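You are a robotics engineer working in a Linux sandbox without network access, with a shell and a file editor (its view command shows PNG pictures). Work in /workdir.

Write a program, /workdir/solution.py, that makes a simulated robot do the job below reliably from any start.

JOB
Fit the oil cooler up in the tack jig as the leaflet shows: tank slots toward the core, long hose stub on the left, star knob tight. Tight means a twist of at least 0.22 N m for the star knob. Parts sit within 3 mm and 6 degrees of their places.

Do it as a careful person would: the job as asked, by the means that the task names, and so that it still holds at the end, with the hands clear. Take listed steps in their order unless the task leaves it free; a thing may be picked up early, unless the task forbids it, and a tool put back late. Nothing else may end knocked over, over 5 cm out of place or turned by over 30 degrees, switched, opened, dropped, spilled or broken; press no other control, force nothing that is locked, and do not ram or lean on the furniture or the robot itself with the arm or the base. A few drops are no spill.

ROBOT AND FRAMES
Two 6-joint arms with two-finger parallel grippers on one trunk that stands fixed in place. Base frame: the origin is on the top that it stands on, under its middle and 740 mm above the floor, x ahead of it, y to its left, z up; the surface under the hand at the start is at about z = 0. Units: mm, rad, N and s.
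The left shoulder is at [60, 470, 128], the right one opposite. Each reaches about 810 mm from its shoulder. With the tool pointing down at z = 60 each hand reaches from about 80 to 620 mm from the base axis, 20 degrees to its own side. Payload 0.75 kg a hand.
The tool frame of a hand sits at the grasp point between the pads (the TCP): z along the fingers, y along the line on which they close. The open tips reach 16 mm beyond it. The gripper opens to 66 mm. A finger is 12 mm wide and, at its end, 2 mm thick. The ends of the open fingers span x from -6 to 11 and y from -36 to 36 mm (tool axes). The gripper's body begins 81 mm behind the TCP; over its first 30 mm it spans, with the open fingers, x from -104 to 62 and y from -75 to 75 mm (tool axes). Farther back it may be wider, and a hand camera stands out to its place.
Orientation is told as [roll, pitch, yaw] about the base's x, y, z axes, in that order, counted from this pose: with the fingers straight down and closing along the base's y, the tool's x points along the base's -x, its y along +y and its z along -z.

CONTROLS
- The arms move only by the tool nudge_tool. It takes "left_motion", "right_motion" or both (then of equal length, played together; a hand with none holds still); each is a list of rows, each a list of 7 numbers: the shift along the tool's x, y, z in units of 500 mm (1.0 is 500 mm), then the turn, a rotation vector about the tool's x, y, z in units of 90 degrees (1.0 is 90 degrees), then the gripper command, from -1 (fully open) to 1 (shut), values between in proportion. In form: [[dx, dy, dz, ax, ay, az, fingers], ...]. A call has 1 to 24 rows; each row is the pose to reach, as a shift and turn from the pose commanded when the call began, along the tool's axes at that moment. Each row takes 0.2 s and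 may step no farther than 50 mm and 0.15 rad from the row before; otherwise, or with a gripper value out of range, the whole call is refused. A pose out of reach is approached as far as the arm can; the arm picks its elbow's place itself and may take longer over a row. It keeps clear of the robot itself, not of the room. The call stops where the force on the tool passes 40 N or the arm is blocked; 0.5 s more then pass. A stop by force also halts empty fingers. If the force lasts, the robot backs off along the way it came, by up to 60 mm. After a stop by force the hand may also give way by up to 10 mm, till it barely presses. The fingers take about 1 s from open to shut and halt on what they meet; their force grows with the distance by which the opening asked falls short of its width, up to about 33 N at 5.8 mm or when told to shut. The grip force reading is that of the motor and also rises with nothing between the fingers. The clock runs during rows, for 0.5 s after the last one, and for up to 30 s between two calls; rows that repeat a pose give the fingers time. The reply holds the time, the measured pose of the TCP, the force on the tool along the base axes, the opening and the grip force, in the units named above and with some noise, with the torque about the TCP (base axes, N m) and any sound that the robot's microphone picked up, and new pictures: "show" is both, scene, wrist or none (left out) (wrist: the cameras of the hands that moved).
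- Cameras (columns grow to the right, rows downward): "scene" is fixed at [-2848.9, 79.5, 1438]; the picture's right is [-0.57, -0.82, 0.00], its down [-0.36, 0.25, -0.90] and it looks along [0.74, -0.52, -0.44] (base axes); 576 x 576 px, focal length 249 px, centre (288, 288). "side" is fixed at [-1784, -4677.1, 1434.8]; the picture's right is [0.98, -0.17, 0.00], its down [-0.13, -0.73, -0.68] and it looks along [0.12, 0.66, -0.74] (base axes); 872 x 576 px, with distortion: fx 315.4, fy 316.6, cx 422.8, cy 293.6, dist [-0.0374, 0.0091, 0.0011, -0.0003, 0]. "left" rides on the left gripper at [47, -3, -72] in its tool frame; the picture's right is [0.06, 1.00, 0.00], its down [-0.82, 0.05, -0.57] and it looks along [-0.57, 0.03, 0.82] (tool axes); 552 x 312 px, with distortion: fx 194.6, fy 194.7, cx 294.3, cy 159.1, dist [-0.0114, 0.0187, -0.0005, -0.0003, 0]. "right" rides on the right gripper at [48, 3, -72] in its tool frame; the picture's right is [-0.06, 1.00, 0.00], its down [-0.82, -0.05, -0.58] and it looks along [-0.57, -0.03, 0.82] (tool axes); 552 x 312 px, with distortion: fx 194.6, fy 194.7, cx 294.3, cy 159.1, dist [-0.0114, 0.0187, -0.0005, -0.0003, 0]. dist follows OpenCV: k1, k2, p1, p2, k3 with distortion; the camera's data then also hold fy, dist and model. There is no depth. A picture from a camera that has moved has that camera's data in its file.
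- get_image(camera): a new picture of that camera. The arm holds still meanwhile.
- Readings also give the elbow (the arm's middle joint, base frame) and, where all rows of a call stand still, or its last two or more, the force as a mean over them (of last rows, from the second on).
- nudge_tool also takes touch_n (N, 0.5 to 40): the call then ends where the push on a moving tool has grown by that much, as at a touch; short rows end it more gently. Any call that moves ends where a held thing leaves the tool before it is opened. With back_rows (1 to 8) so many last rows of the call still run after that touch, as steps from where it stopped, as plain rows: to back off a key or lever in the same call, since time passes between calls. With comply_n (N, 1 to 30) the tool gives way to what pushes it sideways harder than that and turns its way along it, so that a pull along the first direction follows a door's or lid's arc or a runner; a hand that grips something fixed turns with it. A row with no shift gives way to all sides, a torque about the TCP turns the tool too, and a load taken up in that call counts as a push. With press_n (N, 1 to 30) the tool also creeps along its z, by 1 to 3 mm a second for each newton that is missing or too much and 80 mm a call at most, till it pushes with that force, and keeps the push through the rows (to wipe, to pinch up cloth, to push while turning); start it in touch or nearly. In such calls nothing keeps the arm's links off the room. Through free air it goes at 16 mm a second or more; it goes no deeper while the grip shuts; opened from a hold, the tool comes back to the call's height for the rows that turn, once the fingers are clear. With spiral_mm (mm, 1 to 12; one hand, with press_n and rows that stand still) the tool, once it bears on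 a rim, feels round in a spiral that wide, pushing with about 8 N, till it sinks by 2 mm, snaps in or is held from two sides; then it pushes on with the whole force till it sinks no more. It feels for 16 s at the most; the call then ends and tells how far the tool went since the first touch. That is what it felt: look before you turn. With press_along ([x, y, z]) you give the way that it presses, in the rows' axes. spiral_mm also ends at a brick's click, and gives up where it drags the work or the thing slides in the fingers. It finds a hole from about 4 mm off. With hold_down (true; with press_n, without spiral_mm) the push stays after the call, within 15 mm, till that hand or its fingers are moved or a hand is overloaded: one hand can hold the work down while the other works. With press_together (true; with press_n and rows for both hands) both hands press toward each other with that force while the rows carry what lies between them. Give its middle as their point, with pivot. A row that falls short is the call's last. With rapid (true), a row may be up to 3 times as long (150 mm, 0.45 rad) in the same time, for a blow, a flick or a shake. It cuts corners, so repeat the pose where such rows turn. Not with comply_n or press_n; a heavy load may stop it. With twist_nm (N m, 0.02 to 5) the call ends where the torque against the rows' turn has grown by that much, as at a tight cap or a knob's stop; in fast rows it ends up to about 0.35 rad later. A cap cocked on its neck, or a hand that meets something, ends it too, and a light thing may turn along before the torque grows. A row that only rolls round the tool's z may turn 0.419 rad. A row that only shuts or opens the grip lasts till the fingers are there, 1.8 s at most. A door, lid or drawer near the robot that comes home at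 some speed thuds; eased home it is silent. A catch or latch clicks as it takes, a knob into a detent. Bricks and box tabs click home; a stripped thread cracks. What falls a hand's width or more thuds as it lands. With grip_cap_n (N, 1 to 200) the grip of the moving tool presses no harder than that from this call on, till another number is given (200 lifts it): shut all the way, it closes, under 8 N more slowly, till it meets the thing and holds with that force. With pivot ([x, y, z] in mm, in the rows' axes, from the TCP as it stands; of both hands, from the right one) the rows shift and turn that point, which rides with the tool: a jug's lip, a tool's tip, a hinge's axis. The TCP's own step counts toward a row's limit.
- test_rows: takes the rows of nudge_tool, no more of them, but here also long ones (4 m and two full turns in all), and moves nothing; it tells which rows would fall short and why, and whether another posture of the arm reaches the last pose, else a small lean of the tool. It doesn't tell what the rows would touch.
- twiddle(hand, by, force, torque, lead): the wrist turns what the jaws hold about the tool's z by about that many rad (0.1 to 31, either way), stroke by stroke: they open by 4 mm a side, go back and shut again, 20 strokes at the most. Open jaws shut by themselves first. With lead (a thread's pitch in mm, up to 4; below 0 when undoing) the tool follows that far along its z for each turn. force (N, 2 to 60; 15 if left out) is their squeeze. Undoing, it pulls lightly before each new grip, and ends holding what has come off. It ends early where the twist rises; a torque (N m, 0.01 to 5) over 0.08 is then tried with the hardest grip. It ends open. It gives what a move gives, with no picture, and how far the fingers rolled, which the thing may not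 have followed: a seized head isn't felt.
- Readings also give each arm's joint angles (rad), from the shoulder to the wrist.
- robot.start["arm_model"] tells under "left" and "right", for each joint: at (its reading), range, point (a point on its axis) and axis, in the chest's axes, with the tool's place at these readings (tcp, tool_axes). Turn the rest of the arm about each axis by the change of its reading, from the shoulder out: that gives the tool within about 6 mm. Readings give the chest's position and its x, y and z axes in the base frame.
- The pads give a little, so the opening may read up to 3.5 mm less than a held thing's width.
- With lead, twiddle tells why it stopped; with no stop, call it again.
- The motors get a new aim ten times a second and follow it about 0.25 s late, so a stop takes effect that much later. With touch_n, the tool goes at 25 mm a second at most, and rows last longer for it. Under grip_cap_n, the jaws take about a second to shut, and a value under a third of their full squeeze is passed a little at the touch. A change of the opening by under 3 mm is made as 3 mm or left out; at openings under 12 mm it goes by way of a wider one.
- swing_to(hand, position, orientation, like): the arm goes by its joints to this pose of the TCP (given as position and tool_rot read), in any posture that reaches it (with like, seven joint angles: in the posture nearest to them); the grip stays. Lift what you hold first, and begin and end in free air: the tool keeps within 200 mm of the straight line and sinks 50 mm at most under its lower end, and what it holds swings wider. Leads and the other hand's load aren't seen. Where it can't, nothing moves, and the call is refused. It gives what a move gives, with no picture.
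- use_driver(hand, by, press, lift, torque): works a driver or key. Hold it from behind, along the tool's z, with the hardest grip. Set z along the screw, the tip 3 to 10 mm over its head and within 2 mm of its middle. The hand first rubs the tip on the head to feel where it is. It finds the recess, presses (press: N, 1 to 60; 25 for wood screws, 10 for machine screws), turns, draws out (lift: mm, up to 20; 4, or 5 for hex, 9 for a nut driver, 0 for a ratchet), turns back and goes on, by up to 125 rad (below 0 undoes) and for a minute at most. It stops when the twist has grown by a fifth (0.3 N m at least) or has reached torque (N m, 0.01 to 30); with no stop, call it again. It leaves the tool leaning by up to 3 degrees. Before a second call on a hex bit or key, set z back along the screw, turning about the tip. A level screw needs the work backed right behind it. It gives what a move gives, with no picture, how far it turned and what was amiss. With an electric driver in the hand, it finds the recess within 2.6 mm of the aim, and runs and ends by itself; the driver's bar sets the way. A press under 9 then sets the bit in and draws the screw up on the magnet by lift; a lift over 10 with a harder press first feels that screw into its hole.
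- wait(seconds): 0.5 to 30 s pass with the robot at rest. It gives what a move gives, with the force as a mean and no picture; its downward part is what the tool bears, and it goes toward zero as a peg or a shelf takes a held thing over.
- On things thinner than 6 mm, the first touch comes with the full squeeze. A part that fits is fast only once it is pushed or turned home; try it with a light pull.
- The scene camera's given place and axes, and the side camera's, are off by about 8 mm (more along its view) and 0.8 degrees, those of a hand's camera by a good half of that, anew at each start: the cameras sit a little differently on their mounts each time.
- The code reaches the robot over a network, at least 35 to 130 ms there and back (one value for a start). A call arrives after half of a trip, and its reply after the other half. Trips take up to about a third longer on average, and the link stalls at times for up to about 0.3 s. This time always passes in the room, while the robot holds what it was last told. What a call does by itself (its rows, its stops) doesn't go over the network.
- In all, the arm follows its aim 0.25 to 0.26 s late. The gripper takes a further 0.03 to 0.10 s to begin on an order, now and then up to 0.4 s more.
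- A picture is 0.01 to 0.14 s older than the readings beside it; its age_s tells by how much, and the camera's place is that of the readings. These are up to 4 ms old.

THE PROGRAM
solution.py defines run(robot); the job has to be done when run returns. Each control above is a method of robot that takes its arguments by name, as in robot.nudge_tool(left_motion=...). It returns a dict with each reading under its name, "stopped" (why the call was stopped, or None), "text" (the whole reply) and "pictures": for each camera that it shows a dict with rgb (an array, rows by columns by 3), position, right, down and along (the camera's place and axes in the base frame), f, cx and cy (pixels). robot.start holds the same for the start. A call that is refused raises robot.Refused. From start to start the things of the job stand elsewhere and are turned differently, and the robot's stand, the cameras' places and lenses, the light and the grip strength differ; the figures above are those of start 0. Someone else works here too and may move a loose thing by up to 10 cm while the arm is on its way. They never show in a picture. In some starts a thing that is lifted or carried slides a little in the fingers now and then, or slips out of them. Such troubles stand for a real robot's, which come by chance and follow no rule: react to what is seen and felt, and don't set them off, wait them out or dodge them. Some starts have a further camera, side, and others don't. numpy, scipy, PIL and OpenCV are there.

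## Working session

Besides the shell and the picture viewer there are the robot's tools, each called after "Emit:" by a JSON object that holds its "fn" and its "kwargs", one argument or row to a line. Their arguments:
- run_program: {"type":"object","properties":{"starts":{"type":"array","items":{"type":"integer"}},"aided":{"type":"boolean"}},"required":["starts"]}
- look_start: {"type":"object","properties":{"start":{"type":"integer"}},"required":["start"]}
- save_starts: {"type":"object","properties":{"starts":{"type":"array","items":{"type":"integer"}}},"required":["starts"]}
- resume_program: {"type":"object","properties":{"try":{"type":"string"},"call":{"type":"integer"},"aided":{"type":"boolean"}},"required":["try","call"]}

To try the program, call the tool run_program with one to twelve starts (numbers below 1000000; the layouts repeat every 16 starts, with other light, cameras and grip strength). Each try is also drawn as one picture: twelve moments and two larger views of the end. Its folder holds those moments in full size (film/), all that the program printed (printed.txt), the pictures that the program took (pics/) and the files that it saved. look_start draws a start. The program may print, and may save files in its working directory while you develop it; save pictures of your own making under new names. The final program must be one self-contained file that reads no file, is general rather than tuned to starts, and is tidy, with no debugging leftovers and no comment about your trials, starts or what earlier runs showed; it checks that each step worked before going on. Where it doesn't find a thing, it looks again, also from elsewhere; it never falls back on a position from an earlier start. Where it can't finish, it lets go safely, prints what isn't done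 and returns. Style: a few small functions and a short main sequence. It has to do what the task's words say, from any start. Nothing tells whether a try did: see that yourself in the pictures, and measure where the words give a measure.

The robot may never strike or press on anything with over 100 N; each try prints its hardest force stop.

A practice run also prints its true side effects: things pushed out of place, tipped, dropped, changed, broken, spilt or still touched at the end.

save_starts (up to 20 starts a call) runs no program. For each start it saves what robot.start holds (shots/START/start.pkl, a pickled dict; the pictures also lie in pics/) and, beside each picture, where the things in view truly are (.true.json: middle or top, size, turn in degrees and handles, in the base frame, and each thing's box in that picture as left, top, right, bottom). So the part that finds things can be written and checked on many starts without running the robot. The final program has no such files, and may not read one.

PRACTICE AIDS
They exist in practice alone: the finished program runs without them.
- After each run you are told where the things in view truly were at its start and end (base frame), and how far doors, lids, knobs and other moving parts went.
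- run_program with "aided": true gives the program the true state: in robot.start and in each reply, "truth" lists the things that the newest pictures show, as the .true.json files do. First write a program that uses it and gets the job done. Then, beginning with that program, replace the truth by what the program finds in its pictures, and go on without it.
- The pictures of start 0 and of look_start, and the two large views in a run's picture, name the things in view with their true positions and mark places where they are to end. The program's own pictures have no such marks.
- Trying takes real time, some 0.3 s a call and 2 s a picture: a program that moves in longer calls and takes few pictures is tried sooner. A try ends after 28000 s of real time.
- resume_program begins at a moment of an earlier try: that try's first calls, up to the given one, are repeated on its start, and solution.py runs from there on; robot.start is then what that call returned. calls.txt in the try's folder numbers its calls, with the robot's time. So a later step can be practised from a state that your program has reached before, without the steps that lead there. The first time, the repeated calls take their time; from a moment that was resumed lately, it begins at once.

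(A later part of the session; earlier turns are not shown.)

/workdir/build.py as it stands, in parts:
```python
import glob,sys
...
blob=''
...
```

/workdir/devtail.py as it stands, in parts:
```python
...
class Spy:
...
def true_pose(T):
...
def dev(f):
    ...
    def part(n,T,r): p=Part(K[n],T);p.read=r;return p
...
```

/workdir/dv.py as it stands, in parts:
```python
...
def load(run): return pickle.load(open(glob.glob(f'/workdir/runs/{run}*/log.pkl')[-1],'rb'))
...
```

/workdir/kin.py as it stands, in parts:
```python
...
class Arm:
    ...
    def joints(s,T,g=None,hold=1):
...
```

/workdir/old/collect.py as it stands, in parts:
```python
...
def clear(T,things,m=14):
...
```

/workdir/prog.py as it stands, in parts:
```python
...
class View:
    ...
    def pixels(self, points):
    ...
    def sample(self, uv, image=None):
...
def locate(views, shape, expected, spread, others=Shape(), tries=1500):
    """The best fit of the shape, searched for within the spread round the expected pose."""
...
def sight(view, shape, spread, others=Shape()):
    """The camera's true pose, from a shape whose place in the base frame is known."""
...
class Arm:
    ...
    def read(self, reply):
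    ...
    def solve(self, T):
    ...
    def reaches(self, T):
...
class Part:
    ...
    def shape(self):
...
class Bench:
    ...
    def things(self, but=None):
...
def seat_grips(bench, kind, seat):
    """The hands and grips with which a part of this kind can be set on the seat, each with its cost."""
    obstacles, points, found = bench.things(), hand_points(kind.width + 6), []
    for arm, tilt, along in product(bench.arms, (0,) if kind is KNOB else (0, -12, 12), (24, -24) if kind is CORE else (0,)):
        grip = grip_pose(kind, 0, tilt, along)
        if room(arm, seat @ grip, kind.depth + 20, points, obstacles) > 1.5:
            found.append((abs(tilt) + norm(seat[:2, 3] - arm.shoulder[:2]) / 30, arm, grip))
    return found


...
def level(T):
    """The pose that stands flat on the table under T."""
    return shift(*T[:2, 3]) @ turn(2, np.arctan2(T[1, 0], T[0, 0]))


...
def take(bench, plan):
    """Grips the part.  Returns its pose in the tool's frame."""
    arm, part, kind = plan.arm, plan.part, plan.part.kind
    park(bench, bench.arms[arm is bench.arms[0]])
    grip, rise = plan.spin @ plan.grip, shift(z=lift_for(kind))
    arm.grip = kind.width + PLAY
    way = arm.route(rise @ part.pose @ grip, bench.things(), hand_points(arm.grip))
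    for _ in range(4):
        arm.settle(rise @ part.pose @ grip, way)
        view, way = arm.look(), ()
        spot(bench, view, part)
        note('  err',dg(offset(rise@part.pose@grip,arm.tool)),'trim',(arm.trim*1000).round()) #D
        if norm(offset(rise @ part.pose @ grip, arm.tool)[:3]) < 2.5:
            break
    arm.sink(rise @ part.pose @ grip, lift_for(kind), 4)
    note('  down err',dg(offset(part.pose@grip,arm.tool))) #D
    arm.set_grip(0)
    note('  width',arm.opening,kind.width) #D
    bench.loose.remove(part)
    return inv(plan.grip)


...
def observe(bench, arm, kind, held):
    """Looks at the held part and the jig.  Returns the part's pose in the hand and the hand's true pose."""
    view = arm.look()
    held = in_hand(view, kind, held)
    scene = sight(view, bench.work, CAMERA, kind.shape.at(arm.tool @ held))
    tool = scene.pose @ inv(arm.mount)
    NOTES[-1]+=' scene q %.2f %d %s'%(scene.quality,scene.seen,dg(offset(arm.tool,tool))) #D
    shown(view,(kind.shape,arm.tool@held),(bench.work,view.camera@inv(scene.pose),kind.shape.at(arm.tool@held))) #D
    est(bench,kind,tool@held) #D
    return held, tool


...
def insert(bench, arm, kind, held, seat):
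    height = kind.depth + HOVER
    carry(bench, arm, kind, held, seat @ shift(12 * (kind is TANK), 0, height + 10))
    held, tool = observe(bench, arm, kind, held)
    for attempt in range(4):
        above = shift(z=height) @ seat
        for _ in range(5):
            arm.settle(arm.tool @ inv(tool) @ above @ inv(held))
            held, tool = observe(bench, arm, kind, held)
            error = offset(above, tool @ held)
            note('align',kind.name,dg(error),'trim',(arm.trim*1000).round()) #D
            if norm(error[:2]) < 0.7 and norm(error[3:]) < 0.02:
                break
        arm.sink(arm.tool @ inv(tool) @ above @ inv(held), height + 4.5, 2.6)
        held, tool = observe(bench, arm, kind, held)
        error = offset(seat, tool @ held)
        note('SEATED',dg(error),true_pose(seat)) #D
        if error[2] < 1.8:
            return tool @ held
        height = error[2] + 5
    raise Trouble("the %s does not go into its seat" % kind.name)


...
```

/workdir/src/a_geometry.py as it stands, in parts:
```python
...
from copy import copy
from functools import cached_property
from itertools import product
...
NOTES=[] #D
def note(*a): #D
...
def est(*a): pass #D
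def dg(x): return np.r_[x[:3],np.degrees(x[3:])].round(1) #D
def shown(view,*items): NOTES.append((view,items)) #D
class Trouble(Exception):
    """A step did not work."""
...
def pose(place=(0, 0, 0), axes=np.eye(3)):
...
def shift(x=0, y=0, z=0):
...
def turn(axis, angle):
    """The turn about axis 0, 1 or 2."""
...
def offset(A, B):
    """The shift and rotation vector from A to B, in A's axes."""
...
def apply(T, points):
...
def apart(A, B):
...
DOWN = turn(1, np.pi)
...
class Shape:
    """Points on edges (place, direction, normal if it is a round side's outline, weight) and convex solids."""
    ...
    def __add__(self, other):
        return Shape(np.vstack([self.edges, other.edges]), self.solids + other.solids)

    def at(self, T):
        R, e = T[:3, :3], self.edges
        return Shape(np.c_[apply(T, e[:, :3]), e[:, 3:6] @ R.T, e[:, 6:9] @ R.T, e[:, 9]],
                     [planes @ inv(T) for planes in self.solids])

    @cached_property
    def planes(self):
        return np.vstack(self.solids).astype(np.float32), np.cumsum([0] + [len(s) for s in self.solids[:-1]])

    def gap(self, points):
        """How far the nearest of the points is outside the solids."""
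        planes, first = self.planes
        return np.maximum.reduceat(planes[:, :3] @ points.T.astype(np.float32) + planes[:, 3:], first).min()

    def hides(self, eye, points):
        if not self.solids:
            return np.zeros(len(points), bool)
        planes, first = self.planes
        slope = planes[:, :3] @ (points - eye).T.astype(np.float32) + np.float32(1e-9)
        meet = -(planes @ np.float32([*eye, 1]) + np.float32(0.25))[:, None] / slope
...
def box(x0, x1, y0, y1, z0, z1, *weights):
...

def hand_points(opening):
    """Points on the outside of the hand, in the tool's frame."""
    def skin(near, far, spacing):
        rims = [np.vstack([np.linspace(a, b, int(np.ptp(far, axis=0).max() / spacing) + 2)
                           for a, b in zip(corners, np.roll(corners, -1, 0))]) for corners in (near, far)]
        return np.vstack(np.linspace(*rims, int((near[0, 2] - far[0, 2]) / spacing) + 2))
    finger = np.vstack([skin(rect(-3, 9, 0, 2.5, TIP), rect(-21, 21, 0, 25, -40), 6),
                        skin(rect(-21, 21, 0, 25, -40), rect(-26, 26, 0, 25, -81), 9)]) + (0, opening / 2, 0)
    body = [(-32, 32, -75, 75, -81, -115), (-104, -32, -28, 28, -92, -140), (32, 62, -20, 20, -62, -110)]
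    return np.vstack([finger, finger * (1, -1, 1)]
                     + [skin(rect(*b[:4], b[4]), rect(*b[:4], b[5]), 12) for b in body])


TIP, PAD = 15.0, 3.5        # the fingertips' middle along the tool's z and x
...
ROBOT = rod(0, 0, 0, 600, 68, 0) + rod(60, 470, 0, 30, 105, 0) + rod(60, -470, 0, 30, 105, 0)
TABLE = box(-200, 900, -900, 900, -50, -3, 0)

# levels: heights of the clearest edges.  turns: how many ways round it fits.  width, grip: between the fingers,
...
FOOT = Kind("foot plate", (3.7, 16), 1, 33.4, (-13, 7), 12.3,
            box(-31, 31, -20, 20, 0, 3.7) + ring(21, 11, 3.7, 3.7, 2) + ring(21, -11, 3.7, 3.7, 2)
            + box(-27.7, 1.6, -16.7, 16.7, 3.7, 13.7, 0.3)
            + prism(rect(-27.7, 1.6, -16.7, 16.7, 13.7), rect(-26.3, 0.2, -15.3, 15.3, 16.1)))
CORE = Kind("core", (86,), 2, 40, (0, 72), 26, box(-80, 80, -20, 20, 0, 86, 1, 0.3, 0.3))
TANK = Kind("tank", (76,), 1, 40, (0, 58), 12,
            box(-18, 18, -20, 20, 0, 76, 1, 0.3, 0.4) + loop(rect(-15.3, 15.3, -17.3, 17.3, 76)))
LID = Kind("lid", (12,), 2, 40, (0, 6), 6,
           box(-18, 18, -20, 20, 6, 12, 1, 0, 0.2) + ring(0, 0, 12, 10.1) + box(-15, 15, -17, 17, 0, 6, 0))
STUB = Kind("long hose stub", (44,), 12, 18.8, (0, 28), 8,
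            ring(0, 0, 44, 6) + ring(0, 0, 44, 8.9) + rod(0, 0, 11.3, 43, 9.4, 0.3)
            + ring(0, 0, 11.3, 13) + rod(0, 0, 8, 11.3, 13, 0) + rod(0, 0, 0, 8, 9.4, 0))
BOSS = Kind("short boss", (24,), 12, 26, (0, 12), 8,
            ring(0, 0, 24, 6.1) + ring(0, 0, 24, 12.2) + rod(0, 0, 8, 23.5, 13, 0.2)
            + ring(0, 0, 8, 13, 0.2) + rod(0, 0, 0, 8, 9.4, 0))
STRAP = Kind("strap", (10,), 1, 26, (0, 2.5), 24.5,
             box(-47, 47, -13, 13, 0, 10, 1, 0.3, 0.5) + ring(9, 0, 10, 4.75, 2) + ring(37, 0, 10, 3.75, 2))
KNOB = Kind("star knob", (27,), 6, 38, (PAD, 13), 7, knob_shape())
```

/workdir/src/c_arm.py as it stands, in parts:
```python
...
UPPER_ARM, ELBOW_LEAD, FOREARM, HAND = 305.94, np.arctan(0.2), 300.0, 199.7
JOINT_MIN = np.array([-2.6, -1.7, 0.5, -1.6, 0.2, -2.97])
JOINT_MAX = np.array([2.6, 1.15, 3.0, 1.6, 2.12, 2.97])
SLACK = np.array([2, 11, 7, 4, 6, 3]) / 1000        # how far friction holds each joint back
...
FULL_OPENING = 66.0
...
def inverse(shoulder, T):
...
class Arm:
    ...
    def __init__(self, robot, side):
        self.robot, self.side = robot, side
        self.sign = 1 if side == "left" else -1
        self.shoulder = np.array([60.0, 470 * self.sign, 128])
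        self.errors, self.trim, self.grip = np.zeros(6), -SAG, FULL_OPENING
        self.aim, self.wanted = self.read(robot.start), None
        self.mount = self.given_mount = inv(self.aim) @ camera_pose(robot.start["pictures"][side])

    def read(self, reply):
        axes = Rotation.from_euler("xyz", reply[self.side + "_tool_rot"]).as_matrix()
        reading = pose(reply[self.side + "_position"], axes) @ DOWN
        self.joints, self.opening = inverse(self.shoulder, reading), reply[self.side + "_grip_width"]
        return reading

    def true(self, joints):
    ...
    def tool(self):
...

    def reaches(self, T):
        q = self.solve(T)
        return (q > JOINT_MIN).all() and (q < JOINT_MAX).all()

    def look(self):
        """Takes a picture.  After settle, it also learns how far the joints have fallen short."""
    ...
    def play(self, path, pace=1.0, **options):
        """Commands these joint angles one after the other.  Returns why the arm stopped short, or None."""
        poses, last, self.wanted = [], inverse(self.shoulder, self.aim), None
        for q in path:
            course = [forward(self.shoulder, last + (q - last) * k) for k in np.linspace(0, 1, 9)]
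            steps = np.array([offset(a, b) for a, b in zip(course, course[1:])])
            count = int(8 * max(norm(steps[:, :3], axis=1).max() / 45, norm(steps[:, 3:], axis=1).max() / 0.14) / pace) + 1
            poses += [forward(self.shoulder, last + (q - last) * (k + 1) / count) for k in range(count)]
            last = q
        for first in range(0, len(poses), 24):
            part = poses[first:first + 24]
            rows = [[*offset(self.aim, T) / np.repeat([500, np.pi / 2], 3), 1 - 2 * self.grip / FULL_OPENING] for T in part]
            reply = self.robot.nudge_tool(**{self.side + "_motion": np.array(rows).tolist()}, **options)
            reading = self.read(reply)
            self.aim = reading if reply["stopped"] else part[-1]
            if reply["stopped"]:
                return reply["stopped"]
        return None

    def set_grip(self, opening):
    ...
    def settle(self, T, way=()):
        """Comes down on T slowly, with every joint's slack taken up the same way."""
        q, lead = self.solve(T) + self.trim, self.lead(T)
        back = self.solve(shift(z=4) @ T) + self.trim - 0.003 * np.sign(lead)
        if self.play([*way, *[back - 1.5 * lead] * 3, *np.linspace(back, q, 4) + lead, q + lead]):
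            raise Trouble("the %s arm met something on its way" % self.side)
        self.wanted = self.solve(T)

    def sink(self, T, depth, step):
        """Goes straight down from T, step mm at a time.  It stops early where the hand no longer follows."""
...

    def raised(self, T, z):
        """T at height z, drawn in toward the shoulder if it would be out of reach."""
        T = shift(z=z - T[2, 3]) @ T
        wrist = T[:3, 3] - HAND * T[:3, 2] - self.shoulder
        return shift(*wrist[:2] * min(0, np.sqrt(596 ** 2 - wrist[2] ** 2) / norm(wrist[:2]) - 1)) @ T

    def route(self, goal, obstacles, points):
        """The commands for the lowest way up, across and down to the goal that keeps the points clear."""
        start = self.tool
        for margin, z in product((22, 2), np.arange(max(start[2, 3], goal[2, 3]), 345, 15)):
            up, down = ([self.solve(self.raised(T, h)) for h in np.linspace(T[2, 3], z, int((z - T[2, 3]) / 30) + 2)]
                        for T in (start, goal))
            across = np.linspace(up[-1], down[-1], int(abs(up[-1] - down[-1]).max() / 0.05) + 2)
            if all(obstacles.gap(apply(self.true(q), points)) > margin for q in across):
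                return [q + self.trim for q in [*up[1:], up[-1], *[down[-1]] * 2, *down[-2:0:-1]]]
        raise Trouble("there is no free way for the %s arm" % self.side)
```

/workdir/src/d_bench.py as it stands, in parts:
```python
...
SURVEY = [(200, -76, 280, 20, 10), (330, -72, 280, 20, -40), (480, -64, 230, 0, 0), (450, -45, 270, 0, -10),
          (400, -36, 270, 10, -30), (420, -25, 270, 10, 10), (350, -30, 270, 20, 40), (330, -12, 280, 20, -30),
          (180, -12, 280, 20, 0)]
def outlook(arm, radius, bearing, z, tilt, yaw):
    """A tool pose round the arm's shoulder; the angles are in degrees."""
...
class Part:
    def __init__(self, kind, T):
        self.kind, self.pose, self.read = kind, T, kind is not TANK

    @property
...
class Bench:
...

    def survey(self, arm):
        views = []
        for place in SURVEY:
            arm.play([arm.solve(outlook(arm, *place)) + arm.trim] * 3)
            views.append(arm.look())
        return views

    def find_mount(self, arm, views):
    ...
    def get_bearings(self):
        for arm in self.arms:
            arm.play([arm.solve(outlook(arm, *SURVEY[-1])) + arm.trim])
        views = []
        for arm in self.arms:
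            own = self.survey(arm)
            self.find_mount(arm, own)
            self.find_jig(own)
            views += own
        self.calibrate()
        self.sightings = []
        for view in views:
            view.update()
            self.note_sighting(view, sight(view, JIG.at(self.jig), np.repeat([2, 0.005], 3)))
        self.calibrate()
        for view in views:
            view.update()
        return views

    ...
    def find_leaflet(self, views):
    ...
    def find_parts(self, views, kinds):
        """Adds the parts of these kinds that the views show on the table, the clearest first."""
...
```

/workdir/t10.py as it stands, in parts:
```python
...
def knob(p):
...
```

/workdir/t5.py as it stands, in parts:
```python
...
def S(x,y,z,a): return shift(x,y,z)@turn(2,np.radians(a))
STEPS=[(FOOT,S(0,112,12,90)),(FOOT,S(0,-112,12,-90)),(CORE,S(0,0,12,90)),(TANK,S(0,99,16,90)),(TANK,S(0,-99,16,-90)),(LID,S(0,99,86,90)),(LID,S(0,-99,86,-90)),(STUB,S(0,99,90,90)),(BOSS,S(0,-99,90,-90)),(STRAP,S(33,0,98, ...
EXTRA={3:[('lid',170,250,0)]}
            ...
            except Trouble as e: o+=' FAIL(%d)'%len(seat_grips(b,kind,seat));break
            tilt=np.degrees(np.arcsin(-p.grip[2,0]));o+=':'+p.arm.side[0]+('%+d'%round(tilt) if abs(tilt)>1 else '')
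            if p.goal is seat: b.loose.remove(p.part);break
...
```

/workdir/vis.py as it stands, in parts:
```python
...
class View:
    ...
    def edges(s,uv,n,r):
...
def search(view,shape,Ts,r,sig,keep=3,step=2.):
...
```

```bash
cd /workdir && python3 - <<'E'
import pickle
s=pickle.load(open('shots/0/start.pkl','rb'))
m=s['arm_model']['right'];print([j['range'] for j in (m['joints'] if 'joints' in m else m)] if True else 0)
E
cat > src/e_plan.py <<'E'


# ---------------------------------------------------------------- choosing the hand and the grip

Plan = namedtuple("Plan", "cost arm part grip goal")        # grip and goal: the tool on the part, and where it goes
PLAY = 14.0         # by how much the fingers open wider than the part


def grip_pose(kind, side=0.0, tilt=0.0, along=0.0):
    """The tool's pose in the part's frame.  With no side turn, the camera is toward the part's x."""
    return (shift(kind.grip[0] + along, 0, kind.grip[1] + abs(tilt) / 15) @ turn(2, np.pi + side)
            @ turn(1, np.radians(tilt)) @ DOWN @ shift(-PAD, 0, -TIP))


def lift_for(kind):
    """How far above its grip the hand has its fingertips well clear of the part."""
    return kind.levels[-1] - kind.grip[1] + 20


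def descent_cost(arm, T, rise, opening, obstacles):
    """How awkward it is for the hand to come down to T: cramped, stretched or wound up."""
    poses, points, q = [shift(z=z) @ T for z in np.linspace(0, rise, 3)], hand_points(opening), arm.solve(T)
    gap = min(obstacles.gap(apply(P, points)) for P in poses) if all(map(arm.reaches, poses)) else 0
    tilt = np.degrees(np.arccos(min(-T[2, 2], 1)))
    return 30 / gap + 30 * max(1.1 - q[2], 0) + abs(q[5]) + tilt / 2 if gap > 2 else np.inf


def pick_cost(arm, kind, T, obstacles):
    return descent_cost(arm, T, lift_for(kind), kind.width + PLAY + 3, obstacles)


def seat_grips(bench, kind, seat):
    """The hands and grips with which a part of this kind can be set on the seat, each with its cost."""
    tilts, places = (0,) if kind is KNOB else (0, -12, 12, -24, 24), (24, -24) if kind is CORE else (0,)
    grips, obstacles = [grip_pose(kind, 0, *choice) for choice in product(tilts, places)], bench.things()
    options = [(2 * descent_cost(arm, seat @ grip, kind.depth + 20, kind.width + 6, obstacles), arm, grip)
               for arm, grip in product(bench.arms, grips)]
    return [option for option in options if option[0] < np.inf]


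def direct_plans(part, seat, grips, obstacles):
    for (cost, arm, grip), k in product(grips, range(part.kind.turns)):
        spin = turn(2, 2 * np.pi * k / part.kind.turns)
        cost += pick_cost(arm, part.kind, part.pose @ spin @ grip, obstacles) + apart(part.pose, seat) / 30
        if cost < np.inf:
            yield Plan(cost, arm, Part(part.kind, part.pose @ spin, part), grip, seat)


def free_spots(bench, arm, kind, grip, obstacles, near):
    """The poses beside the jig in which the hand can set a part down, the nearest first."""
    spots = [bench.jig @ shift(x, y) for x in (-130, -95, 140, 175, 210) for y in np.arange(-240, 241, 40)]
    for spot, k in product(sorted(spots, key=lambda spot: sum(apart(spot, T) for T in near)), range(8)):
        T = spot @ turn(2, k * np.pi / 4)
        if (arm.reaches(shift(z=70) @ T @ grip) and abs(arm.solve(T @ grip)[5]) < 2.5
                and obstacles.gap(apply(T, kind.shape.edges[:, :3] + (0, 0, 20))) > 22
                and obstacles.gap(apply(T, kind.shape.edges[:, :3])) > 5
                and pick_cost(arm, kind, T @ grip, obstacles) < np.inf):
            yield T
E
grep -n "arm_model" -r old/*.py | head -3
```

```text
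Traceback (most recent call last):
  File "<stdin>", line 3, in <module>
TypeError: string indices must be integers, not 'str'
```

```bash
cd /workdir && python3 - <<'E'
import pickle
s=pickle.load(open('shots/0/start.pkl','rb'))
m=s['arm_model']['right'];print(str(m)[:900])
s=open('src/e_plan.py').read()
s=s[:s.index('def direct_plans')].replace('''Plan = namedtuple("Plan", "cost arm part grip goal")        # grip and goal: the tool on the part, and where it goes''','''# spin: a turn that leaves the part alike.  grip: the tool's pose on the part.  goal: where the part is set down.
Plan = namedtuple("Plan", "cost arm part spin grip goal")''')
s=s.replace("    return [option for option in options if option[0] < np.inf]\n","    return sorted((option for option in options if option[0] < np.inf), key=lambda option: option[0])\n")
s+='''def direct_plans(part, seat, grips, obstacles):
    for (cost, arm, grip), k in product(grips, range(part.kind.turns)):
        spin = turn(2, 2 * np.pi * k / part.kind.turns)
        cost += pick_cost(arm, part.kind, part.pose @ spin @ grip, obstacles) + apart(part.pose, seat) / 30
        if cost < np.inf:
            yield Plan(cost, arm, part, spin, grip, seat)


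def free_spots(bench, arm, kind, grip, obstacles, near):
    """The poses beside the jig in which the hand can set a part down, the nearest first."""
    spots = [bench.jig @ shift(x, y) for x in (-130, -95, 140, 175, 210) for y in np.arange(-240, 241, 40)]
    for spot, k in product(sorted(spots, key=lambda spot: sum(apart(spot, T) for T in near)), range(8)):
        T = spot @ turn(2, k * np.pi / 4)
        if (arm.reaches(shift(z=70) @ T @ grip) and abs(arm.solve(T @ grip)[5]) < 2.5
                and obstacles.gap(apply(T, kind.shape.edges[:, :3])) > 25
                and pick_cost(arm, kind, T @ grip, obstacles) < np.inf):
            yield T


def relay_plans(bench, part, seat, grips):
    """The way to set the part down on a free spot from which it can be taken straight to the seat."""
    kind, obstacles = part.kind, bench.things(part)
    sides = max(kind.turns, 2 if kind is CORE or kind is STRAP else 4)
    holds = [grip_pose(kind, 2 * np.pi * k / sides, tilt) for k in range(sides) for tilt in (0, -15, 15, -28, 28, -40, 40)]
    picks = [(pick_cost(arm, kind, part.pose @ grip, obstacles), arm, grip) for arm, grip in product(bench.arms, holds)]
    for cost, arm, grip in sorted((pick for pick in picks if pick[0] < np.inf), key=lambda pick: pick[0]):
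        for T in free_spots(bench, arm, kind, grip, obstacles, (part.pose, seat)):
            if any(plan.cost < grips[0][0] + 25 for plan in direct_plans(Part(kind, T), seat, grips[:3], obstacles)):
                return [Plan(cost + grips[0][0] + 60, arm, part, np.eye(4), grip, T)]
    return []


def choose(bench, kind, seat):
    """The cheapest way to bring a part of this kind to the seat, or else to a spot on the way."""
    grips, parts = seat_grips(bench, kind, seat), [part for part in bench.loose if part.kind is kind]
    plans = ([plan for part in parts for plan in direct_plans(part, seat, grips, bench.things(part))]
             or [plan for part in parts if grips for plan in relay_plans(bench, part, seat, grips)])
    if not plans:
        raise Trouble("no hand can take the " + kind.name)
    return min(plans, key=lambda plan: plan.cost)
'''
s=s.replace("cost + grips[0][0] + 60","cost")
s=s.replace("    return 30 / gap + 30 * max(1.1 - q[2], 0) + abs(q[5]) + tilt / 2 if gap > 2 else np.inf","    return 30 / gap + 30 * max(1.1 - q[2], 0) + abs(q[5]) + tilt / 2 if gap > 2 else np.inf")
s=s.replace("    gap = min(obstacles.gap(apply(P, points)) for P in poses) if all(map(arm.reaches, poses)) else 0\n","    if not all(map(arm.reaches, poses)) or apply(T, points)[:, 2].min() < -1:\n        return np.inf\n    gap = min(obstacles.gap(apply(P, points)) for P in poses)\n")
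open('src/e_plan.py','w').write(s)
p='src/a_geometry.py';s=open(p).read()
s=s.replace("TABLE = box(-200, 900, -900, 900, -50, -3, 0)\n","")
s=s.replace("from functools import cached_property","from functools import cached_property, lru_cache").replace("def hand_points(","@lru_cache\ndef hand_points(")
open(p,'w').write(s)
s=open('t5.py').read()
s=s.replace("S(42,0,108,90)","S(42,0,115.5,90)").replace("o+=':'+p.arm.side[0]+","o+=':'+p.arm.side[0]+'%d'%p.cost+")
open('t5.py','w').write(s)
E
python3 build.py; python3 t5.py 0 1 2 3 4 5 6 7 > tmp/a.txt & python3 t5.py 8 9 10 11 12 13 14 15 > tmp/b.txt; wait; cat tmp/a.txt tmp/b.txt
```

```text
{'at': [1.1006, 0.58538, 0.0, 0.75468, 0.00087, 1.81968, 1.09711], 'range': [[-3.05433, 3.05433], [-1.81514, 1.22173], [0.0, 0.0], [0.03491, 3.10669], [-3.05433, 3.05433], [-1.8326, 2.19911], [-3.05433, 3.05433]], 'point': [[60.0, -470.0, -48.0], [60.0, -470.0, 0.0], [60.0, -470.0, 0.0], [157.6, -278.0, 217.2], [245.8, -104.4, 262.9], [289.9, -17.6, 285.8], [288.9, -19.3, 181.1]], 'axis': [[0.0, 0.0, 1.0], [-0.8915, 0.453, 0.0], [0.0, 0.0, 0.0], [-0.8915, 0.453, 0.0], [0.441, 0.8679, 0.2288], [-0.8916, 0.4528, 0.0009], [-0.0089, -0.0157, -0.9998]], 'slides': [False, False, False, False, False, False, False], 'tcp': [288.2, -20.7, 86.1], 'tool_axes': [[-1.0, -0.0029, 0.0082], [-0.003, 0.9999, -0.0156], [-0.0081, -0.0157, -0.9998]]}
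0 foot:l14 foot n/a core:l27 tank:l52-12 tank:r73-24 lid:l36 lid:r27 stub:l13 boss:r28 stra:r61-12 knob:r0(153,-70):l17 22s
1 foot:l17 foot:r20 core:l24 tank:l29 tank:r26 lid:l28 lid:l52-12 stub:l9 boss:r26 stra:r58-12 knob:r0(153,-70):l17 28s
2 foot:l22 foot:r37 core:l23 tank:l25 tank:r26 lid:l28 lid:l58-12 stub:l14 boss:r28 stra:r62-12 knob:r0(153,-70):l17 28s
3 foot:l16 foot:r18 core:l25 tank:l26 tank:r23 lid:l28 lid n/a stub:l9 boss:r25 stra:r68-24 knob:r2(153,-70):l16 18s
4 foot:l18 foot n/a core:l28 tank:l28 tank:r28 lid:l30 lid:r28 stub n/a boss:r25 stra:r58-12 knob:r0(153,-70):l16 16s
5 foot:l21 foot:r18 core:l24 tank:l27 tank:r31 lid:l33 lid:r84+24 stub:l12 boss n/a stra:l71-24 knob:r0(153,-70):l16 23s
6 foot:l17 foot n/a core:l27 tank:l27 tank:r27 lid:l27 lid:l63-12 stub n/a boss n/a stra:r58-12 knob:r0(153,-70):l16 13s
7 foot:l16 foot:r23 core:l26 tank:l26 tank:r28 lid:l56+12 lid n/a stub:l15 boss n/a stra:l20 knob:r0(153,-70):l16 21s
8 foot:l17 foot:r19 core:l27 tank:l24 tank:r76-24 lid:l31 lid:r60-12 stub:l9 boss:r26 stra:r10(118,-110):l37 knob:r0(153,-70):l17 34s
9 foot:l17 foot:l67-24 core:l26 tank:l30 tank:r24 lid:l31 lid n/a stub:l14 boss:r21 stra:r1(338,-20):l28 knob:r0(338,-20):l18 21s
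10 foot:l18 foot:r0(103,-100):r24 core:l21 tank:l50-12 tank:r26 lid:l28 lid:l33 stub n/a boss:r25 stra:r8+15(338,20):l22 knob:r0(338,-20):l18 18s
11 foot:l20 foot:r23 core:l25 tank:l25 tank:r24 lid:l27 lid:l59 stub:l15 boss:r23 stra:r20+28(423,10):l35 knob:r0(153,-70):l16 27s
12 foot:l30 foot:r22 core:l27 tank:l29 tank:r31 lid:l27 lid:r28 stub n/a boss n/a stra:r58-12 knob:r0(153,-30):l12 15s
13 foot:r80-24 foot n/a core:l22 tank:l46-12 tank:r31 lid:l30 lid:r71+24 stub n/a boss:r21 stra:r59-12 knob:r0(153,-70):l16 23s
14 foot:r8+15(153,90):l15 foot n/a core:l27 tank:l24 tank:r0(388,-110):r26 lid:l29 lid:r29 stub n/a boss:r20 stra:r11+15(423,10):l35 knob:r0(153,-70):l17 29s
15 foot:l27 foot:r18 core:l25 tank:l32 tank:r27 lid:l79-24 lid:r37 stub:l11 boss:r24 stra:r61-12 knob:r3(153,-70):l17 10s
```

```bash
cd /workdir && python3 - <<'E'
p='src/e_plan.py';s=open(p).read()
s=s.replace("(0, -12, 12, -24, 24), (24, -24)","(0, -12, 12), (24, -24)")
s=s.replace('''            if any(plan.cost < grips[0][0] + 25 for plan in direct_plans(Part(kind, T), seat, grips[:3], obstacles)):
                return [Plan(cost + grips[0][0] + 60, arm, part, np.eye(4), grip, T)]
'''.replace("cost + grips[0][0] + 60","cost"),'''            if any(plan.cost < grips[0][0] + 25 for plan in direct_plans(Part(kind, T), seat, grips[:3], obstacles)):
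                return [Plan(cost + grips[0][0] + RELAY, arm, part, np.eye(4), grip, T)]
''')
s=s.replace('''    plans = ([plan for part in parts for plan in direct_plans(part, seat, grips, bench.things(part))]
             or [plan for part in parts if grips for plan in relay_plans(bench, part, seat, grips)])
''','''    plans = [plan for part in parts for plan in direct_plans(part, seat, grips, bench.things(part))]
    if grips and all(plan.cost > grips[0][0] + RELAY for plan in plans):
        plans += [plan for part in parts for plan in relay_plans(bench, part, seat, grips)]
''')
s=s.replace("PLAY = 14.0         # by how much the fingers open wider than the part\n","PLAY = 14.0         # by how much the fingers open wider than the part\nRELAY = 40          # the cost of setting a part down and taking it again\n")
open(p,'w').write(s)

p='src/c_arm.py';s=open(p).read()
s=s.replace("self.aim, self.wanted = self.read(robot.start), None","self.aim, self.wanted, self.load = self.read(robot.start), None, None")
s=s.replace('''        self.joints, self.opening = inverse(self.shoulder, reading), reply[self.side + "_grip_width"]
''','''        self.joints, self.opening = inverse(self.shoulder, reading), reply[self.side + "_grip_width"]
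        self.twist = reply[self.side + "_wrist_torque"][2]
''')
s=s.replace('''    def reaches(self, T):
        q = self.solve(T)
        return (q > JOINT_MIN).all() and (q < JOINT_MAX).all()
''','''    def reaches(self, T, margin=0.1):
        q = self.solve(T)
        return (q > JOINT_MIN + margin).all() and (q < JOINT_MAX - margin).all()
''')
s=s.replace("JOINT_MIN = np.array([-2.6, -1.7, 0.5, -1.6, 0.2, -2.97])\nJOINT_MAX = np.array([2.6, 1.15, 3.0, 1.6, 2.12, 2.97])","JOINT_MIN = np.array([-2.7, -1.8, 0.38, -1.7, 0.1, -3.03])\nJOINT_MAX = np.array([2.7, 1.21, 3.09, 1.7, 2.19, 3.03])")
s=s.replace('''            if reply["stopped"]:
                return reply["stopped"]
        return None
''','''            if self.load and self.opening < self.load.kind.width - 7:
                raise Trouble("the %s is not in the hand" % self.load.kind.name)
            if reply["stopped"]:
                return reply["stopped"]
        return None

    def go(self, path):
        if self.play(path):
            raise Trouble("the %s arm met something on its way" % self.side)
''')
s=s.replace('''        if self.play([*way, *[back - 1.5 * lead] * 3, *np.linspace(back, q, 4) + lead, q + lead]):
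            raise Trouble("the %s arm met something on its way" % self.side)
''','''        if not self.reaches(T, 0):
            raise Trouble("the %s arm does not reach far enough" % self.side)
        self.go([*way, *[back - 1.5 * lead] * 3, *np.linspace(back, q, 4) + lead, q + lead])
''')
s=s.replace('''    def raised(self''','''    def rise(self, *heights):
        """Goes straight up through these heights above where the hand is; at height 0 it stops pressing."""
        start = self.tool
        self.go([self.solve(self.raised(start, start[2, 3] + z)) + self.trim for z in heights])

    def raised(self''')
s=s.replace('''    def route(self, goal, obstacles, points):
        """The commands for the lowest way up, across and down to the goal that keeps the points clear."""
        start = self.tool
''','''    def route(self, goal, obstacles):
        """The commands for the lowest way up, across and down to the goal that keeps the hand and its load clear."""
        start, points = self.tool, hand_points(max(self.grip, round(self.opening)))
        if self.load:
            points = np.vstack([points, self.load.shape.edges[:, :3], apply(self.load.pose, self.load.kind.shape.corners)])
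''').replace("np.sqrt(596 ** 2","np.sqrt(594 ** 2")
open(p,'w').write(s)

p='src/a_geometry.py';s=open(p).read()
s=s.replace('''    def gap(self, points):''','''    @cached_property
    def corners(self):
        """The corners of the box round the edges, down to z = 0."""
        points = np.vstack([self.edges[:, :3], (0, 0, 0)])
        return np.array(list(product(*zip(points.min(0), points.max(0)))))

    def gap(self, points):''')
open(p,'w').write(s)

p='src/d_bench.py';s=open(p).read()
s=s.replace('''    def survey(self, arm):
        views = []
        for place in SURVEY:
            arm.play([arm.solve(outlook(arm, *place)) + arm.trim] * 3)
            views.append(arm.look())
        return views
''','''    def survey(self, arm, variation=0):
        """Pictures of the arm's side of the table; each variation takes them from other places."""
        views, change = [], np.multiply((-25, 4, 0, 0, 20), np.sin(2.2 * variation))
        for place in [*SURVEY[:-1] + change, SURVEY[-1]]:
            arm.go([arm.solve(outlook(arm, *place)) + arm.trim] * 3)
            views.append(arm.look())
        return views
''').replace("            arm.play([arm.solve(outlook(arm, *SURVEY[-1])) + arm.trim])","            arm.go([arm.solve(outlook(arm, *SURVEY[-1])) + arm.trim])")
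s=s.replace('''    def __init__(self, kind, T):
        self.kind, self.pose, self.read = kind, T, kind is not TANK
''','''    """A part with its pose.  A tank is not sure until it has been seen on which side its slots are."""

    def __init__(self, kind, T):
        self.kind, self.pose, self.sure = kind, T, kind is not TANK
''')
open(p,'w').write(s)
E
sed -i 's/p\.read/p.sure/g' devtail.py t8.py
cat > src/f_actions.py <<'E'


# ---------------------------------------------------------------- taking and setting down

# How far a pose may be from the one that is expected.
ON_TABLE = 4, 4, 2, 0.008, 0.008, 0.08
IN_HAND = 2.5, 0.5, 2.5, 0.01, 0.05, 0.015
SLID = 7, 0.7, 7, 0.015, 0.2, 0.03
IN_SEAT = 1, 1, 1, 0.01, 0.01, 0.02
CAMERA = 2, 2, 2, 0.006, 0.006, 0.006
HOVER = 5.0
PITCH, THREAD, TIGHT = 1.25, 7.5, 0.45      # the knob's thread, its length, and the twist as the wrist reads it


def level(T):
    """The pose that stands flat on the table under T."""
    return shift(*T[:2, 3]) @ turn(2, np.arctan2(T[1, 0], T[0, 0]))


def find(view, kind, expected, spread, others=Shape()):
    """A part's fit near the expected pose.  A round part keeps the turn that it had."""
    fit = locate([view], kind.shape, expected, spread, others)
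    return fit._replace(pose=fit.pose @ turn(2, -offset(expected, fit.pose)[5] * (kind.turns > 6)))


def park(bench, arm):
    home = outlook(arm, *SURVEY[-1])
    if apart(arm.tool, home) > 40:
        arm.go(arm.route(home, bench.things()) + [arm.solve(home) + arm.trim])


def travel(bench, arm, T):
    park(bench, bench.arms[arm is bench.arms[0]])
    arm.settle(T, arm.route(T, bench.things()))


def spot(bench, view, part):
    """Checks that a loose part lies where it was seen, and corrects its pose."""
    fit = find(view, part.kind, part.pose, ON_TABLE, bench.things(part))
    note('spot',part.kind.name,view.arm.side,'q',fit.quality,round(fit.seen),'moved',dg(offset(part.pose,fit.pose)),'at',fit.pose[:3,3],true_pose(fit.pose)) #D
    shown(view,(part.kind.shape,fit.pose,bench.things(part))) #D
    if fit.quality < 0.3 or apart(fit.pose, part.pose) > 10:
        raise Trouble("the %s is not where it was seen" % part.kind.name)
    part.pose = fit.pose


def stripes(view, T, x, bottom):
    """How strongly a tank's wall at x shows the slots' stripes, from this height up."""
    y, z = np.meshgrid(np.arange(-9, 10, 3.0), np.arange(bottom, 62, 1.5))
    profile = np.log(view.sample(view.pixels(apply(T, np.dstack([np.full_like(y, x), y, z])))).mean((1, 2)) + 10)
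    profile -= np.polyval(np.polyfit(z[:, 0], profile, 2), z[:, 0])
    return abs(np.mean(np.exp(2j * np.pi * z[:, 0] / 12) * profile))


def read_slots(bench, tank):
    """Looks at a tank's near wall and into it at its far wall, and turns its model so that the slots are at -x."""
    arm = min(bench.arms, key=lambda arm: norm(arm.shoulder - tank.pose[:3, 3]))
    tank.pose = tank.pose @ turn(2, np.pi * (apply(inv(tank.pose), arm.shoulder)[0] < 0))
    arm.grip = FULL_OPENING
    travel(bench, arm, arm.raised(level(tank.pose) @ shift(55) @ turn(2, np.pi) @ DOWN, 130))
    view = arm.look()
    spot(bench, view, tank)
    near, far = stripes(view, tank.pose, 18.3, 14), stripes(view, tank.pose, -15.3, 38)
    tank.pose, tank.sure = tank.pose @ turn(2, np.pi * (near > far)), True
    note('SLOTS',near,far,'yaw',np.degrees(np.arctan2(tank.pose[1,0],tank.pose[0,0])),true_pose(tank.pose)) #D


def take(bench, plan):
    arm, part, kind = plan.arm, plan.part, plan.part.kind
    part.pose, arm.grip = part.pose @ plan.spin, kind.width + PLAY
    rise = shift(z=lift_for(kind))
    travel(bench, arm, rise @ part.pose @ plan.grip)
    for _ in range(3):
        spot(bench, arm.look(), part)
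        note('  err',dg(offset(rise@part.pose@plan.grip,arm.tool)),'trim',(arm.trim*1000).round()) #D
        if norm(offset(rise @ part.pose @ plan.grip, arm.tool)[:3]) < 2.5:
            break
        arm.settle(rise @ part.pose @ plan.grip)
    arm.sink(rise @ part.pose @ plan.grip, lift_for(kind), 4)
    note('  down err',dg(offset(part.pose@plan.grip,arm.tool))) #D
    if arm.tool[2, 3] > (part.pose @ plan.grip)[2, 3] + 4:
        raise Trouble("the fingers do not get down beside the " + kind.name)
    arm.set_grip(0)
    note('  width',arm.opening,kind.width) #D
    if not -5 < arm.opening - kind.width < 2:
        raise Trouble("the fingers did not close on the " + kind.name)
    bench.loose.remove(part)
    part.pose, arm.load = inv(arm.tool) @ part.pose, part


def check_load(arm):
    """Takes a picture and finds in it how the part sits in the hand."""
    view, load = arm.look(), arm.load
    fit = find(view, load.kind, arm.tool @ load.pose, IN_HAND)
    slid = find(view, load.kind, arm.tool @ load.pose, SLID)
    note('  held q',fit.quality,slid.quality,round(fit.seen),dg(offset(arm.tool@load.pose,(slid if slid.quality>fit.quality+.08 else fit).pose)),'w',arm.opening) #D
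    load.pose = inv(arm.tool) @ (slid if slid.quality > fit.quality + 0.08 else fit).pose
    return view


def observe(bench, arm):
    """The held part's true pose, from a picture of it and of the jig."""
    view = check_load(arm)
    scene = sight(view, bench.work, CAMERA, arm.load.shape.at(arm.tool))
    NOTES[-1]+=' scene q %.2f %d %s'%(scene.quality,scene.seen,dg(offset(arm.tool,scene.pose@inv(arm.mount)))) #D
    shown(view,(arm.load.kind.shape,arm.tool@arm.load.pose),(bench.work,view.camera@inv(scene.pose),arm.load.shape.at(arm.tool))) #D
    est(bench,arm.load.kind,scene.pose@inv(arm.mount)@arm.load.pose) #D
    return scene.pose @ inv(arm.mount) @ arm.load.pose


def let_go(arm):
    kind, arm.load = arm.load.kind, None
    arm.rise(-1, -1)
    arm.set_grip(kind.width + 9)
    arm.rise(10, 20, *[lift_for(kind) + 5] * 3)


def put_down(bench, arm, T):
    part, above = arm.load, shift(z=12) @ T
    travel(bench, arm, above @ inv(part.pose))
    view = check_load(arm) #D
    shown(view,(part.kind.shape,arm.tool@part.pose)) #D
    arm.settle(above @ inv(part.pose))
    arm.sink(above @ inv(part.pose), 15, 3.2)
    part.pose = level(arm.tool @ part.pose)
    bench.loose.append(part)
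    let_go(arm)


def align(bench, arm, seen, target):
    """Moves the held part, which was seen at this pose, to the target.  Returns the hand's pose for that."""
    for _ in range(5):
        arm.settle(arm.tool @ arm.load.pose @ inv(seen) @ target @ inv(arm.load.pose))
        seen = observe(bench, arm)
        error = offset(target, seen)
        note('align',arm.load.kind.name,dg(error),'trim',(arm.trim*1000).round()) #D
        if norm(error[:2]) < 0.9 and abs(error[2]) < 2.5 and norm(error[3:]) < 0.025:
            break
    return arm.tool @ arm.load.pose @ inv(seen) @ target @ inv(arm.load.pose)


def insert(bench, arm, seat):
    """Sets the held part into its seat and returns its pose there."""
    kind = arm.load.kind
    height = kind.depth + HOVER
    travel(bench, arm, seat @ shift(12 * (kind is TANK), 0, height + 10) @ inv(arm.load.pose))
    seen = observe(bench, arm)
    for aside in ((0, 0), (0, 0), (0.8, 0), (-0.8, 0), (0, 0.8), (0, -0.8)):
        arm.sink(align(bench, arm, seen, seat @ shift(*aside, height)), height + 3.5, 2.6)
        seen = observe(bench, arm)
        error = offset(seat, seen)
        note('SEATED',kind.name,dg(error),true_pose(seen)) #D
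        if error[2] < 1.8 and norm(error[:2]) < 2.5:
            return seen
        height = error[2] + HOVER
    raise Trouble("the %s does not go into its seat" % kind.name)


def inspect(bench, arm, part, seat):
    """Checks that the part has stayed in its seat, and corrects its pose."""
    view = arm.look()
    view.camera = sight(view, bench.work, CAMERA, part.shape).pose
    fit = find(view, part.kind, part.pose, IN_SEAT, bench.work)
    error = offset(seat, fit.pose)
    note('FINAL',part.kind.name,'q',fit.quality,dg(error),true_pose(fit.pose)) #D
    shown(view,(part.kind.shape,fit.pose,bench.work),(bench.work,np.eye(4),part.kind.shape.at(fit.pose))) #D
    if fit.quality < 0.2 or norm(error[:3]) > 3.5 or norm(error[3:5]) > 0.07:
        raise Trouble("the %s has not stayed in its seat" % part.kind.name)
    part.pose = fit.pose


def screw_down(arm, knob):
    """Turns the knob, which the hand holds on the stud, stroke by stroke till it is tight.  Returns its pose."""
    held = inv(arm.tool) @ knob.pose
    start, roll, turned, arm.load = arm.tool @ shift(z=held[2, 3] - TIP - KNOB.grip[1]), arm.joints[5], 0, None

    def at(angle):
        drop = min(PITCH * turned / (2 * np.pi), THREAD)
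        return np.r_[(arm.solve(shift(z=-drop) @ start) + arm.trim)[:5], angle]

    for _ in range(14):
        stopped = arm.play([at(roll), at(2.6)], 1.6, twist_nm=0.15)
        for _ in range(25 * bool(stopped)):
            if arm.twist < TIGHT and arm.joints[5] < 2.9:
                arm.play([at(inverse(arm.shoulder, arm.aim)[5] + 0.04)] * 2)
                note('   tighten',arm.joints[5],arm.twist) #D
        turned += arm.joints[5] - roll
        note('turned',turned,bool(stopped),'twist',arm.twist,'w',arm.opening,arm.tool[:3,3],true_pose(arm.tool)) #D
        tight, roll = arm.twist >= TIGHT, arm.joints[5]
        arm.play([at(roll)])
        T = arm.tool @ held
        arm.set_grip(58)
        if tight:
            return T
        roll -= np.pi / 3 * ((roll + 2.7) // (np.pi / 3))
        arm.play([at(roll)], 2.5)
        arm.set_grip(0)
    raise Trouble("the star knob does not get tight")
E
cat > src/g_main.py <<'E'


# ---------------------------------------------------------------- the job

# The leaflet's steps: each part with its seat's place and turn on the jig.
STEPS = [(FOOT, 0, 112, 12, 90), (FOOT, 0, -112, 12, -90), (CORE, 0, 0, 12, 90),
         (TANK, 0, 99, 16, 90), (TANK, 0, -99, 16, -90), (LID, 0, 99, 86, 90), (LID, 0, -99, 86, -90),
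         (STUB, 0, 99, 90, 90), (BOSS, 0, -99, 90, -90), (STRAP, 33, 0, 98, 0), (KNOB, 42, 0, 108, 90)]


def next_seat(bench):
    """The seat of the next part.  A lid, stub or boss goes where the part under it truly is."""
    kind, x, y, z, yaw = STEPS[len(bench.fitted)]
    seat = bench.jig @ shift(x, y, z) @ turn(2, np.radians(yaw))
    if kind in (LID, STUB, BOSS):
        below = bench.fitted[-2]
        seat[:2, 3] = (below.pose @ shift(z=below.kind.levels[-1]))[:2, 3]
    return seat


def look_round(bench, variation):
    """Finds all the loose parts anew."""
    for arm in bench.arms:
        park(bench, arm)
        arm.grip = FULL_OPENING
    views, bench.loose = [view for arm in bench.arms for view in bench.survey(arm, variation)], []
    bench.find_parts(views, [step[0] for step in STEPS[len(bench.fitted):]])


def fit_part(bench, kind):
    """Takes a part of this kind, by way of a free spot if need be, and fits it."""
    seat = next_seat(bench)
    for tank in [part for part in bench.loose if part.kind is kind and not part.sure]:
        read_slots(bench, tank)
    for _ in range(3):
        plan = choose(bench, kind, seat @ shift(z=THREAD * (kind is KNOB)))
        note('PLAN',kind.name,plan.arm.side,plan.cost,'tilt %.0f'%np.degrees(np.arcsin(-plan.grip[2,0])),plan.goal[:3,3]) #D
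        take(bench, plan)
        if plan.goal[2, 3] > 0:
            break
        put_down(bench, plan.arm, plan.goal)
    else:
        raise Trouble("no hand can bring the %s to the jig" % kind.name)
    part = Part(kind, insert(bench, plan.arm, plan.goal))
    if kind is KNOB:
        part.pose = screw_down(plan.arm, part)
        part.pose[:3, 3] = seat[:3, 3]
        plan.arm.rise(10, 20, 35, 35, 35)
    else:
        let_go(plan.arm)
    inspect(bench, plan.arm, part, seat)
    bench.fitted.append(part)


def clear_hands(bench):
    """Sets down what a hand still holds and lifts the open hands away."""
    for arm in bench.arms:
        if arm.load and arm.opening > arm.load.kind.width - 7:
            spots = free_spots(bench, arm, arm.load.kind, inv(arm.load.pose), bench.things(), [arm.tool])
            put_down(bench, arm, next(spots))
        arm.load = None
        if arm.grip == 0:
            arm.set_grip(arm.opening + 9)
        park(bench, arm)


def run(robot):
    bench, troubles = Bench(robot), 0
    views = bench.get_bearings()
    bench.find_leaflet(views)
    bench.find_parts(views, [step[0] for step in STEPS])
    while len(bench.fitted) < len(STEPS) and troubles < 8:
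        try:
            fit_part(bench, STEPS[len(bench.fitted)][0])
        except Trouble as trouble:
            print("Looking again, as %s." % trouble)
            note('TROUBLE',trouble) #D
            troubles += 1
            clear_hands(bench)
            look_round(bench, troubles - 1)
    clear_hands(bench)
    left = [step[0].name for step in STEPS[len(bench.fitted):]]
    print("Not done: %s." % ", ".join(left) if left else "The oil cooler is fitted up and the star knob is tight.")
E
cat > x_all.py <<'E'
run=dev(run)
E
python3 - <<'E'
p='/workdir/src/f_actions.py';s=open(p).read()
s=s.replace("    view = check_load(arm) #D\n    shown(view,(part.kind.shape,arm.tool@part.pose)) #D\n","    check_load(arm)\n")
open(p,'w').write(s)
p='/workdir/src/g_main.py';s=open(p).read()
s=s.replace("    if kind in (LID, STUB, BOSS):","    if kind is LID or kind is STUB or kind is BOSS:")
open(p,'w').write(s)
E
python3 build.py x_all.py; python3 t5.py 0 1 2 3 4 5 6 7 > tmp/a.txt & python3 t5.py 8 9 10 11 12 13 14 15 > tmp/b.txt; wait; cat tmp/a.txt tmp/b.txt
```

```text
0 foot:l14 foot n/a core:l27 tank:l58(388,290):l28 tank:r58(388,-150):r26 lid:l36 lid:r27 stub:l13 boss:r28 stra:r54(118,-110):l37 knob:r45(153,-70):l17 47s
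1 foot:l17 foot:r20 core:l24 tank:l29 tank:r26 lid:l28 lid:l52-12 stub:l9 boss:r26 stra:r55(118,-70):l25 knob:r44(153,-70):l17 34s
2 foot:l22 foot:r37 core:l23 tank:l25 tank:r46-12 lid:l28 lid:l58-12 stub:l14 boss:r28 stra:r54(118,-110):l37 knob:r44(153,-70):l17 31s
3 foot:l16 foot:r18 core:l25 tank:l26 tank:r23 lid:l28 lid n/a stub:l9 boss:r25 stra:r68+28(423,10):l37 knob:r46(153,-70):l16 14s
4 foot:l18 foot n/a core:l28 tank:l28 tank:r28 lid:l30 lid:r28 stub n/a boss:r25 stra:r55(118,-110):l37 knob:r45(153,-70):l16 14s
5 foot:l21 foot:r18 core:l24 tank:l27 tank:r31 lid:l33 lid:r83-40(458,-70):r37 stub:l12 boss n/a stra:l78+28(423,50):l25 knob:r44(153,-70):l16 19s
6 foot:l17 foot n/a core:l27 tank:l27 tank:r27 lid:l27 lid:l63-12 stub n/a boss n/a stra:r56(118,90):l27 knob:r45(153,-70):l16 29s
7 foot:l16 foot:r23 core:l26 tank:l26 tank:r28 lid:l56+12 lid n/a stub:l15 boss n/a stra:l20 knob:r44(153,-70):l16 17s
8 foot:l17 foot:r19 core:l27 tank:l24 tank:r58(153,-70):r32+12 lid:l31 lid:r60-12 stub:l9 boss:r26 stra:r64(118,-110):l37 knob:r45(153,-70):l17 36s
9 foot:l17 foot:r64+15(103,-100):r24 core:l26 tank:l30 tank:r24 lid:l31 lid n/a stub:l14 boss:r21 stra:r54(338,-20):l28 knob:r44(338,-20):l18 21s
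10 foot:l18 foot:r49(103,-100):r24 core:l21 tank:l58(103,300):l25 tank:r26 lid:l28 lid:l33 stub n/a boss:r25 stra:r61+15(338,20):l22 knob:r45(338,-20):l18 44s
11 foot:l20 foot:r23 core:l25 tank:l25 tank:r24 lid:l27 lid:l59 stub:l15 boss:r23 stra:r74+28(423,10):l35 knob:r44(153,-70):l16 21s
12 foot:l30 foot:r22 core:l27 tank:l29 tank:r31 lid:l27 lid:r28 stub n/a boss n/a stra:r55(118,-70):l25 knob:r45(153,-30):l12 17s
13 foot:r51(153,50):l19 foot n/a core:l22 tank:r58(153,50):l35+12 tank:l58(153,90):r39 lid:l30 lid:l68(388,10):r43 stub n/a boss:r21 stra:r55(118,-70):l25 knob:r45(153,-70):l16 44s
14 foot:r57+15(153,90):l15 foot n/a core:l27 tank:l24 tank:r58(388,-110):r26 lid:l29 lid:r29 stub n/a boss:r20 stra:r65+15(423,10):l35 knob:r45(153,-70):l17 23s
15 foot:l27 foot:r18 core:l25 tank:l32 tank:r27 lid:r71+15(388,10):l40 lid:r58-12 stub:l11 boss:r24 stra:r54(118,-110):l37 knob:r47(153,-70):l17 11s
```

```bash
cd /workdir && python3 - <<'E'
p='/workdir/src/f_actions.py';s=open(p).read()
s=s.replace("""    for _ in range(14):
        stopped = arm.play([at(roll), at(2.6)], 1.6, twist_nm=0.15)""","""    arm.play([at(roll)])
    for _ in range(14):
        stopped = arm.play([at(2.6)], 1.6, twist_nm=0.15)""")
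s=s.replace("drop = min(PITCH * turned / (2 * np.pi), THREAD)","drop = min(PITCH * turned / (2 * np.pi) + 1.5, THREAD)")
open(p,'w').write(s)
E
cat > sm.py <<'E'
import sys,glob,re,numpy as np
# summary of runs
for run in sorted(sum([glob.glob('/workdir/runs/%s*'%a) for a in sys.argv[1:]],[])):
    try:L=open(run+'/notes.txt').read().split('\n')
    except Exception as e: print(run,e);continue
    out=[];al=se=0
    for l in L:
        w=l.split()
        if len(w)<2:continue
        if w[1]=='align':al+=1
        elif w[1]=='SEATED':se+=1
        elif w[1]=='PLAN' and l.rstrip().endswith(' 0.  ]') :out.append('~')
        elif w[1]=='FINAL':
            m=re.search(r'FINAL (.*) q (\S+) \[(.*?)\]',l);e=np.array(m[3].split(),float)
            out.append('%s%d/%d(%.1f)'%(m[1].split()[-1][:4],al,se,np.linalg.norm(e[:3])));al=se=0
        elif w[1]=='TROUBLE':out.append('\n   !!'+l+'\n  ')
        elif 'nudge_tool]' in l and 'torque grew' not in l:out.append('\n   '+l[:170]+'\n  ')
    print(run.split('/')[-1],*out)
E
python3 build.py x_all.py
```

```text
(no output)
```

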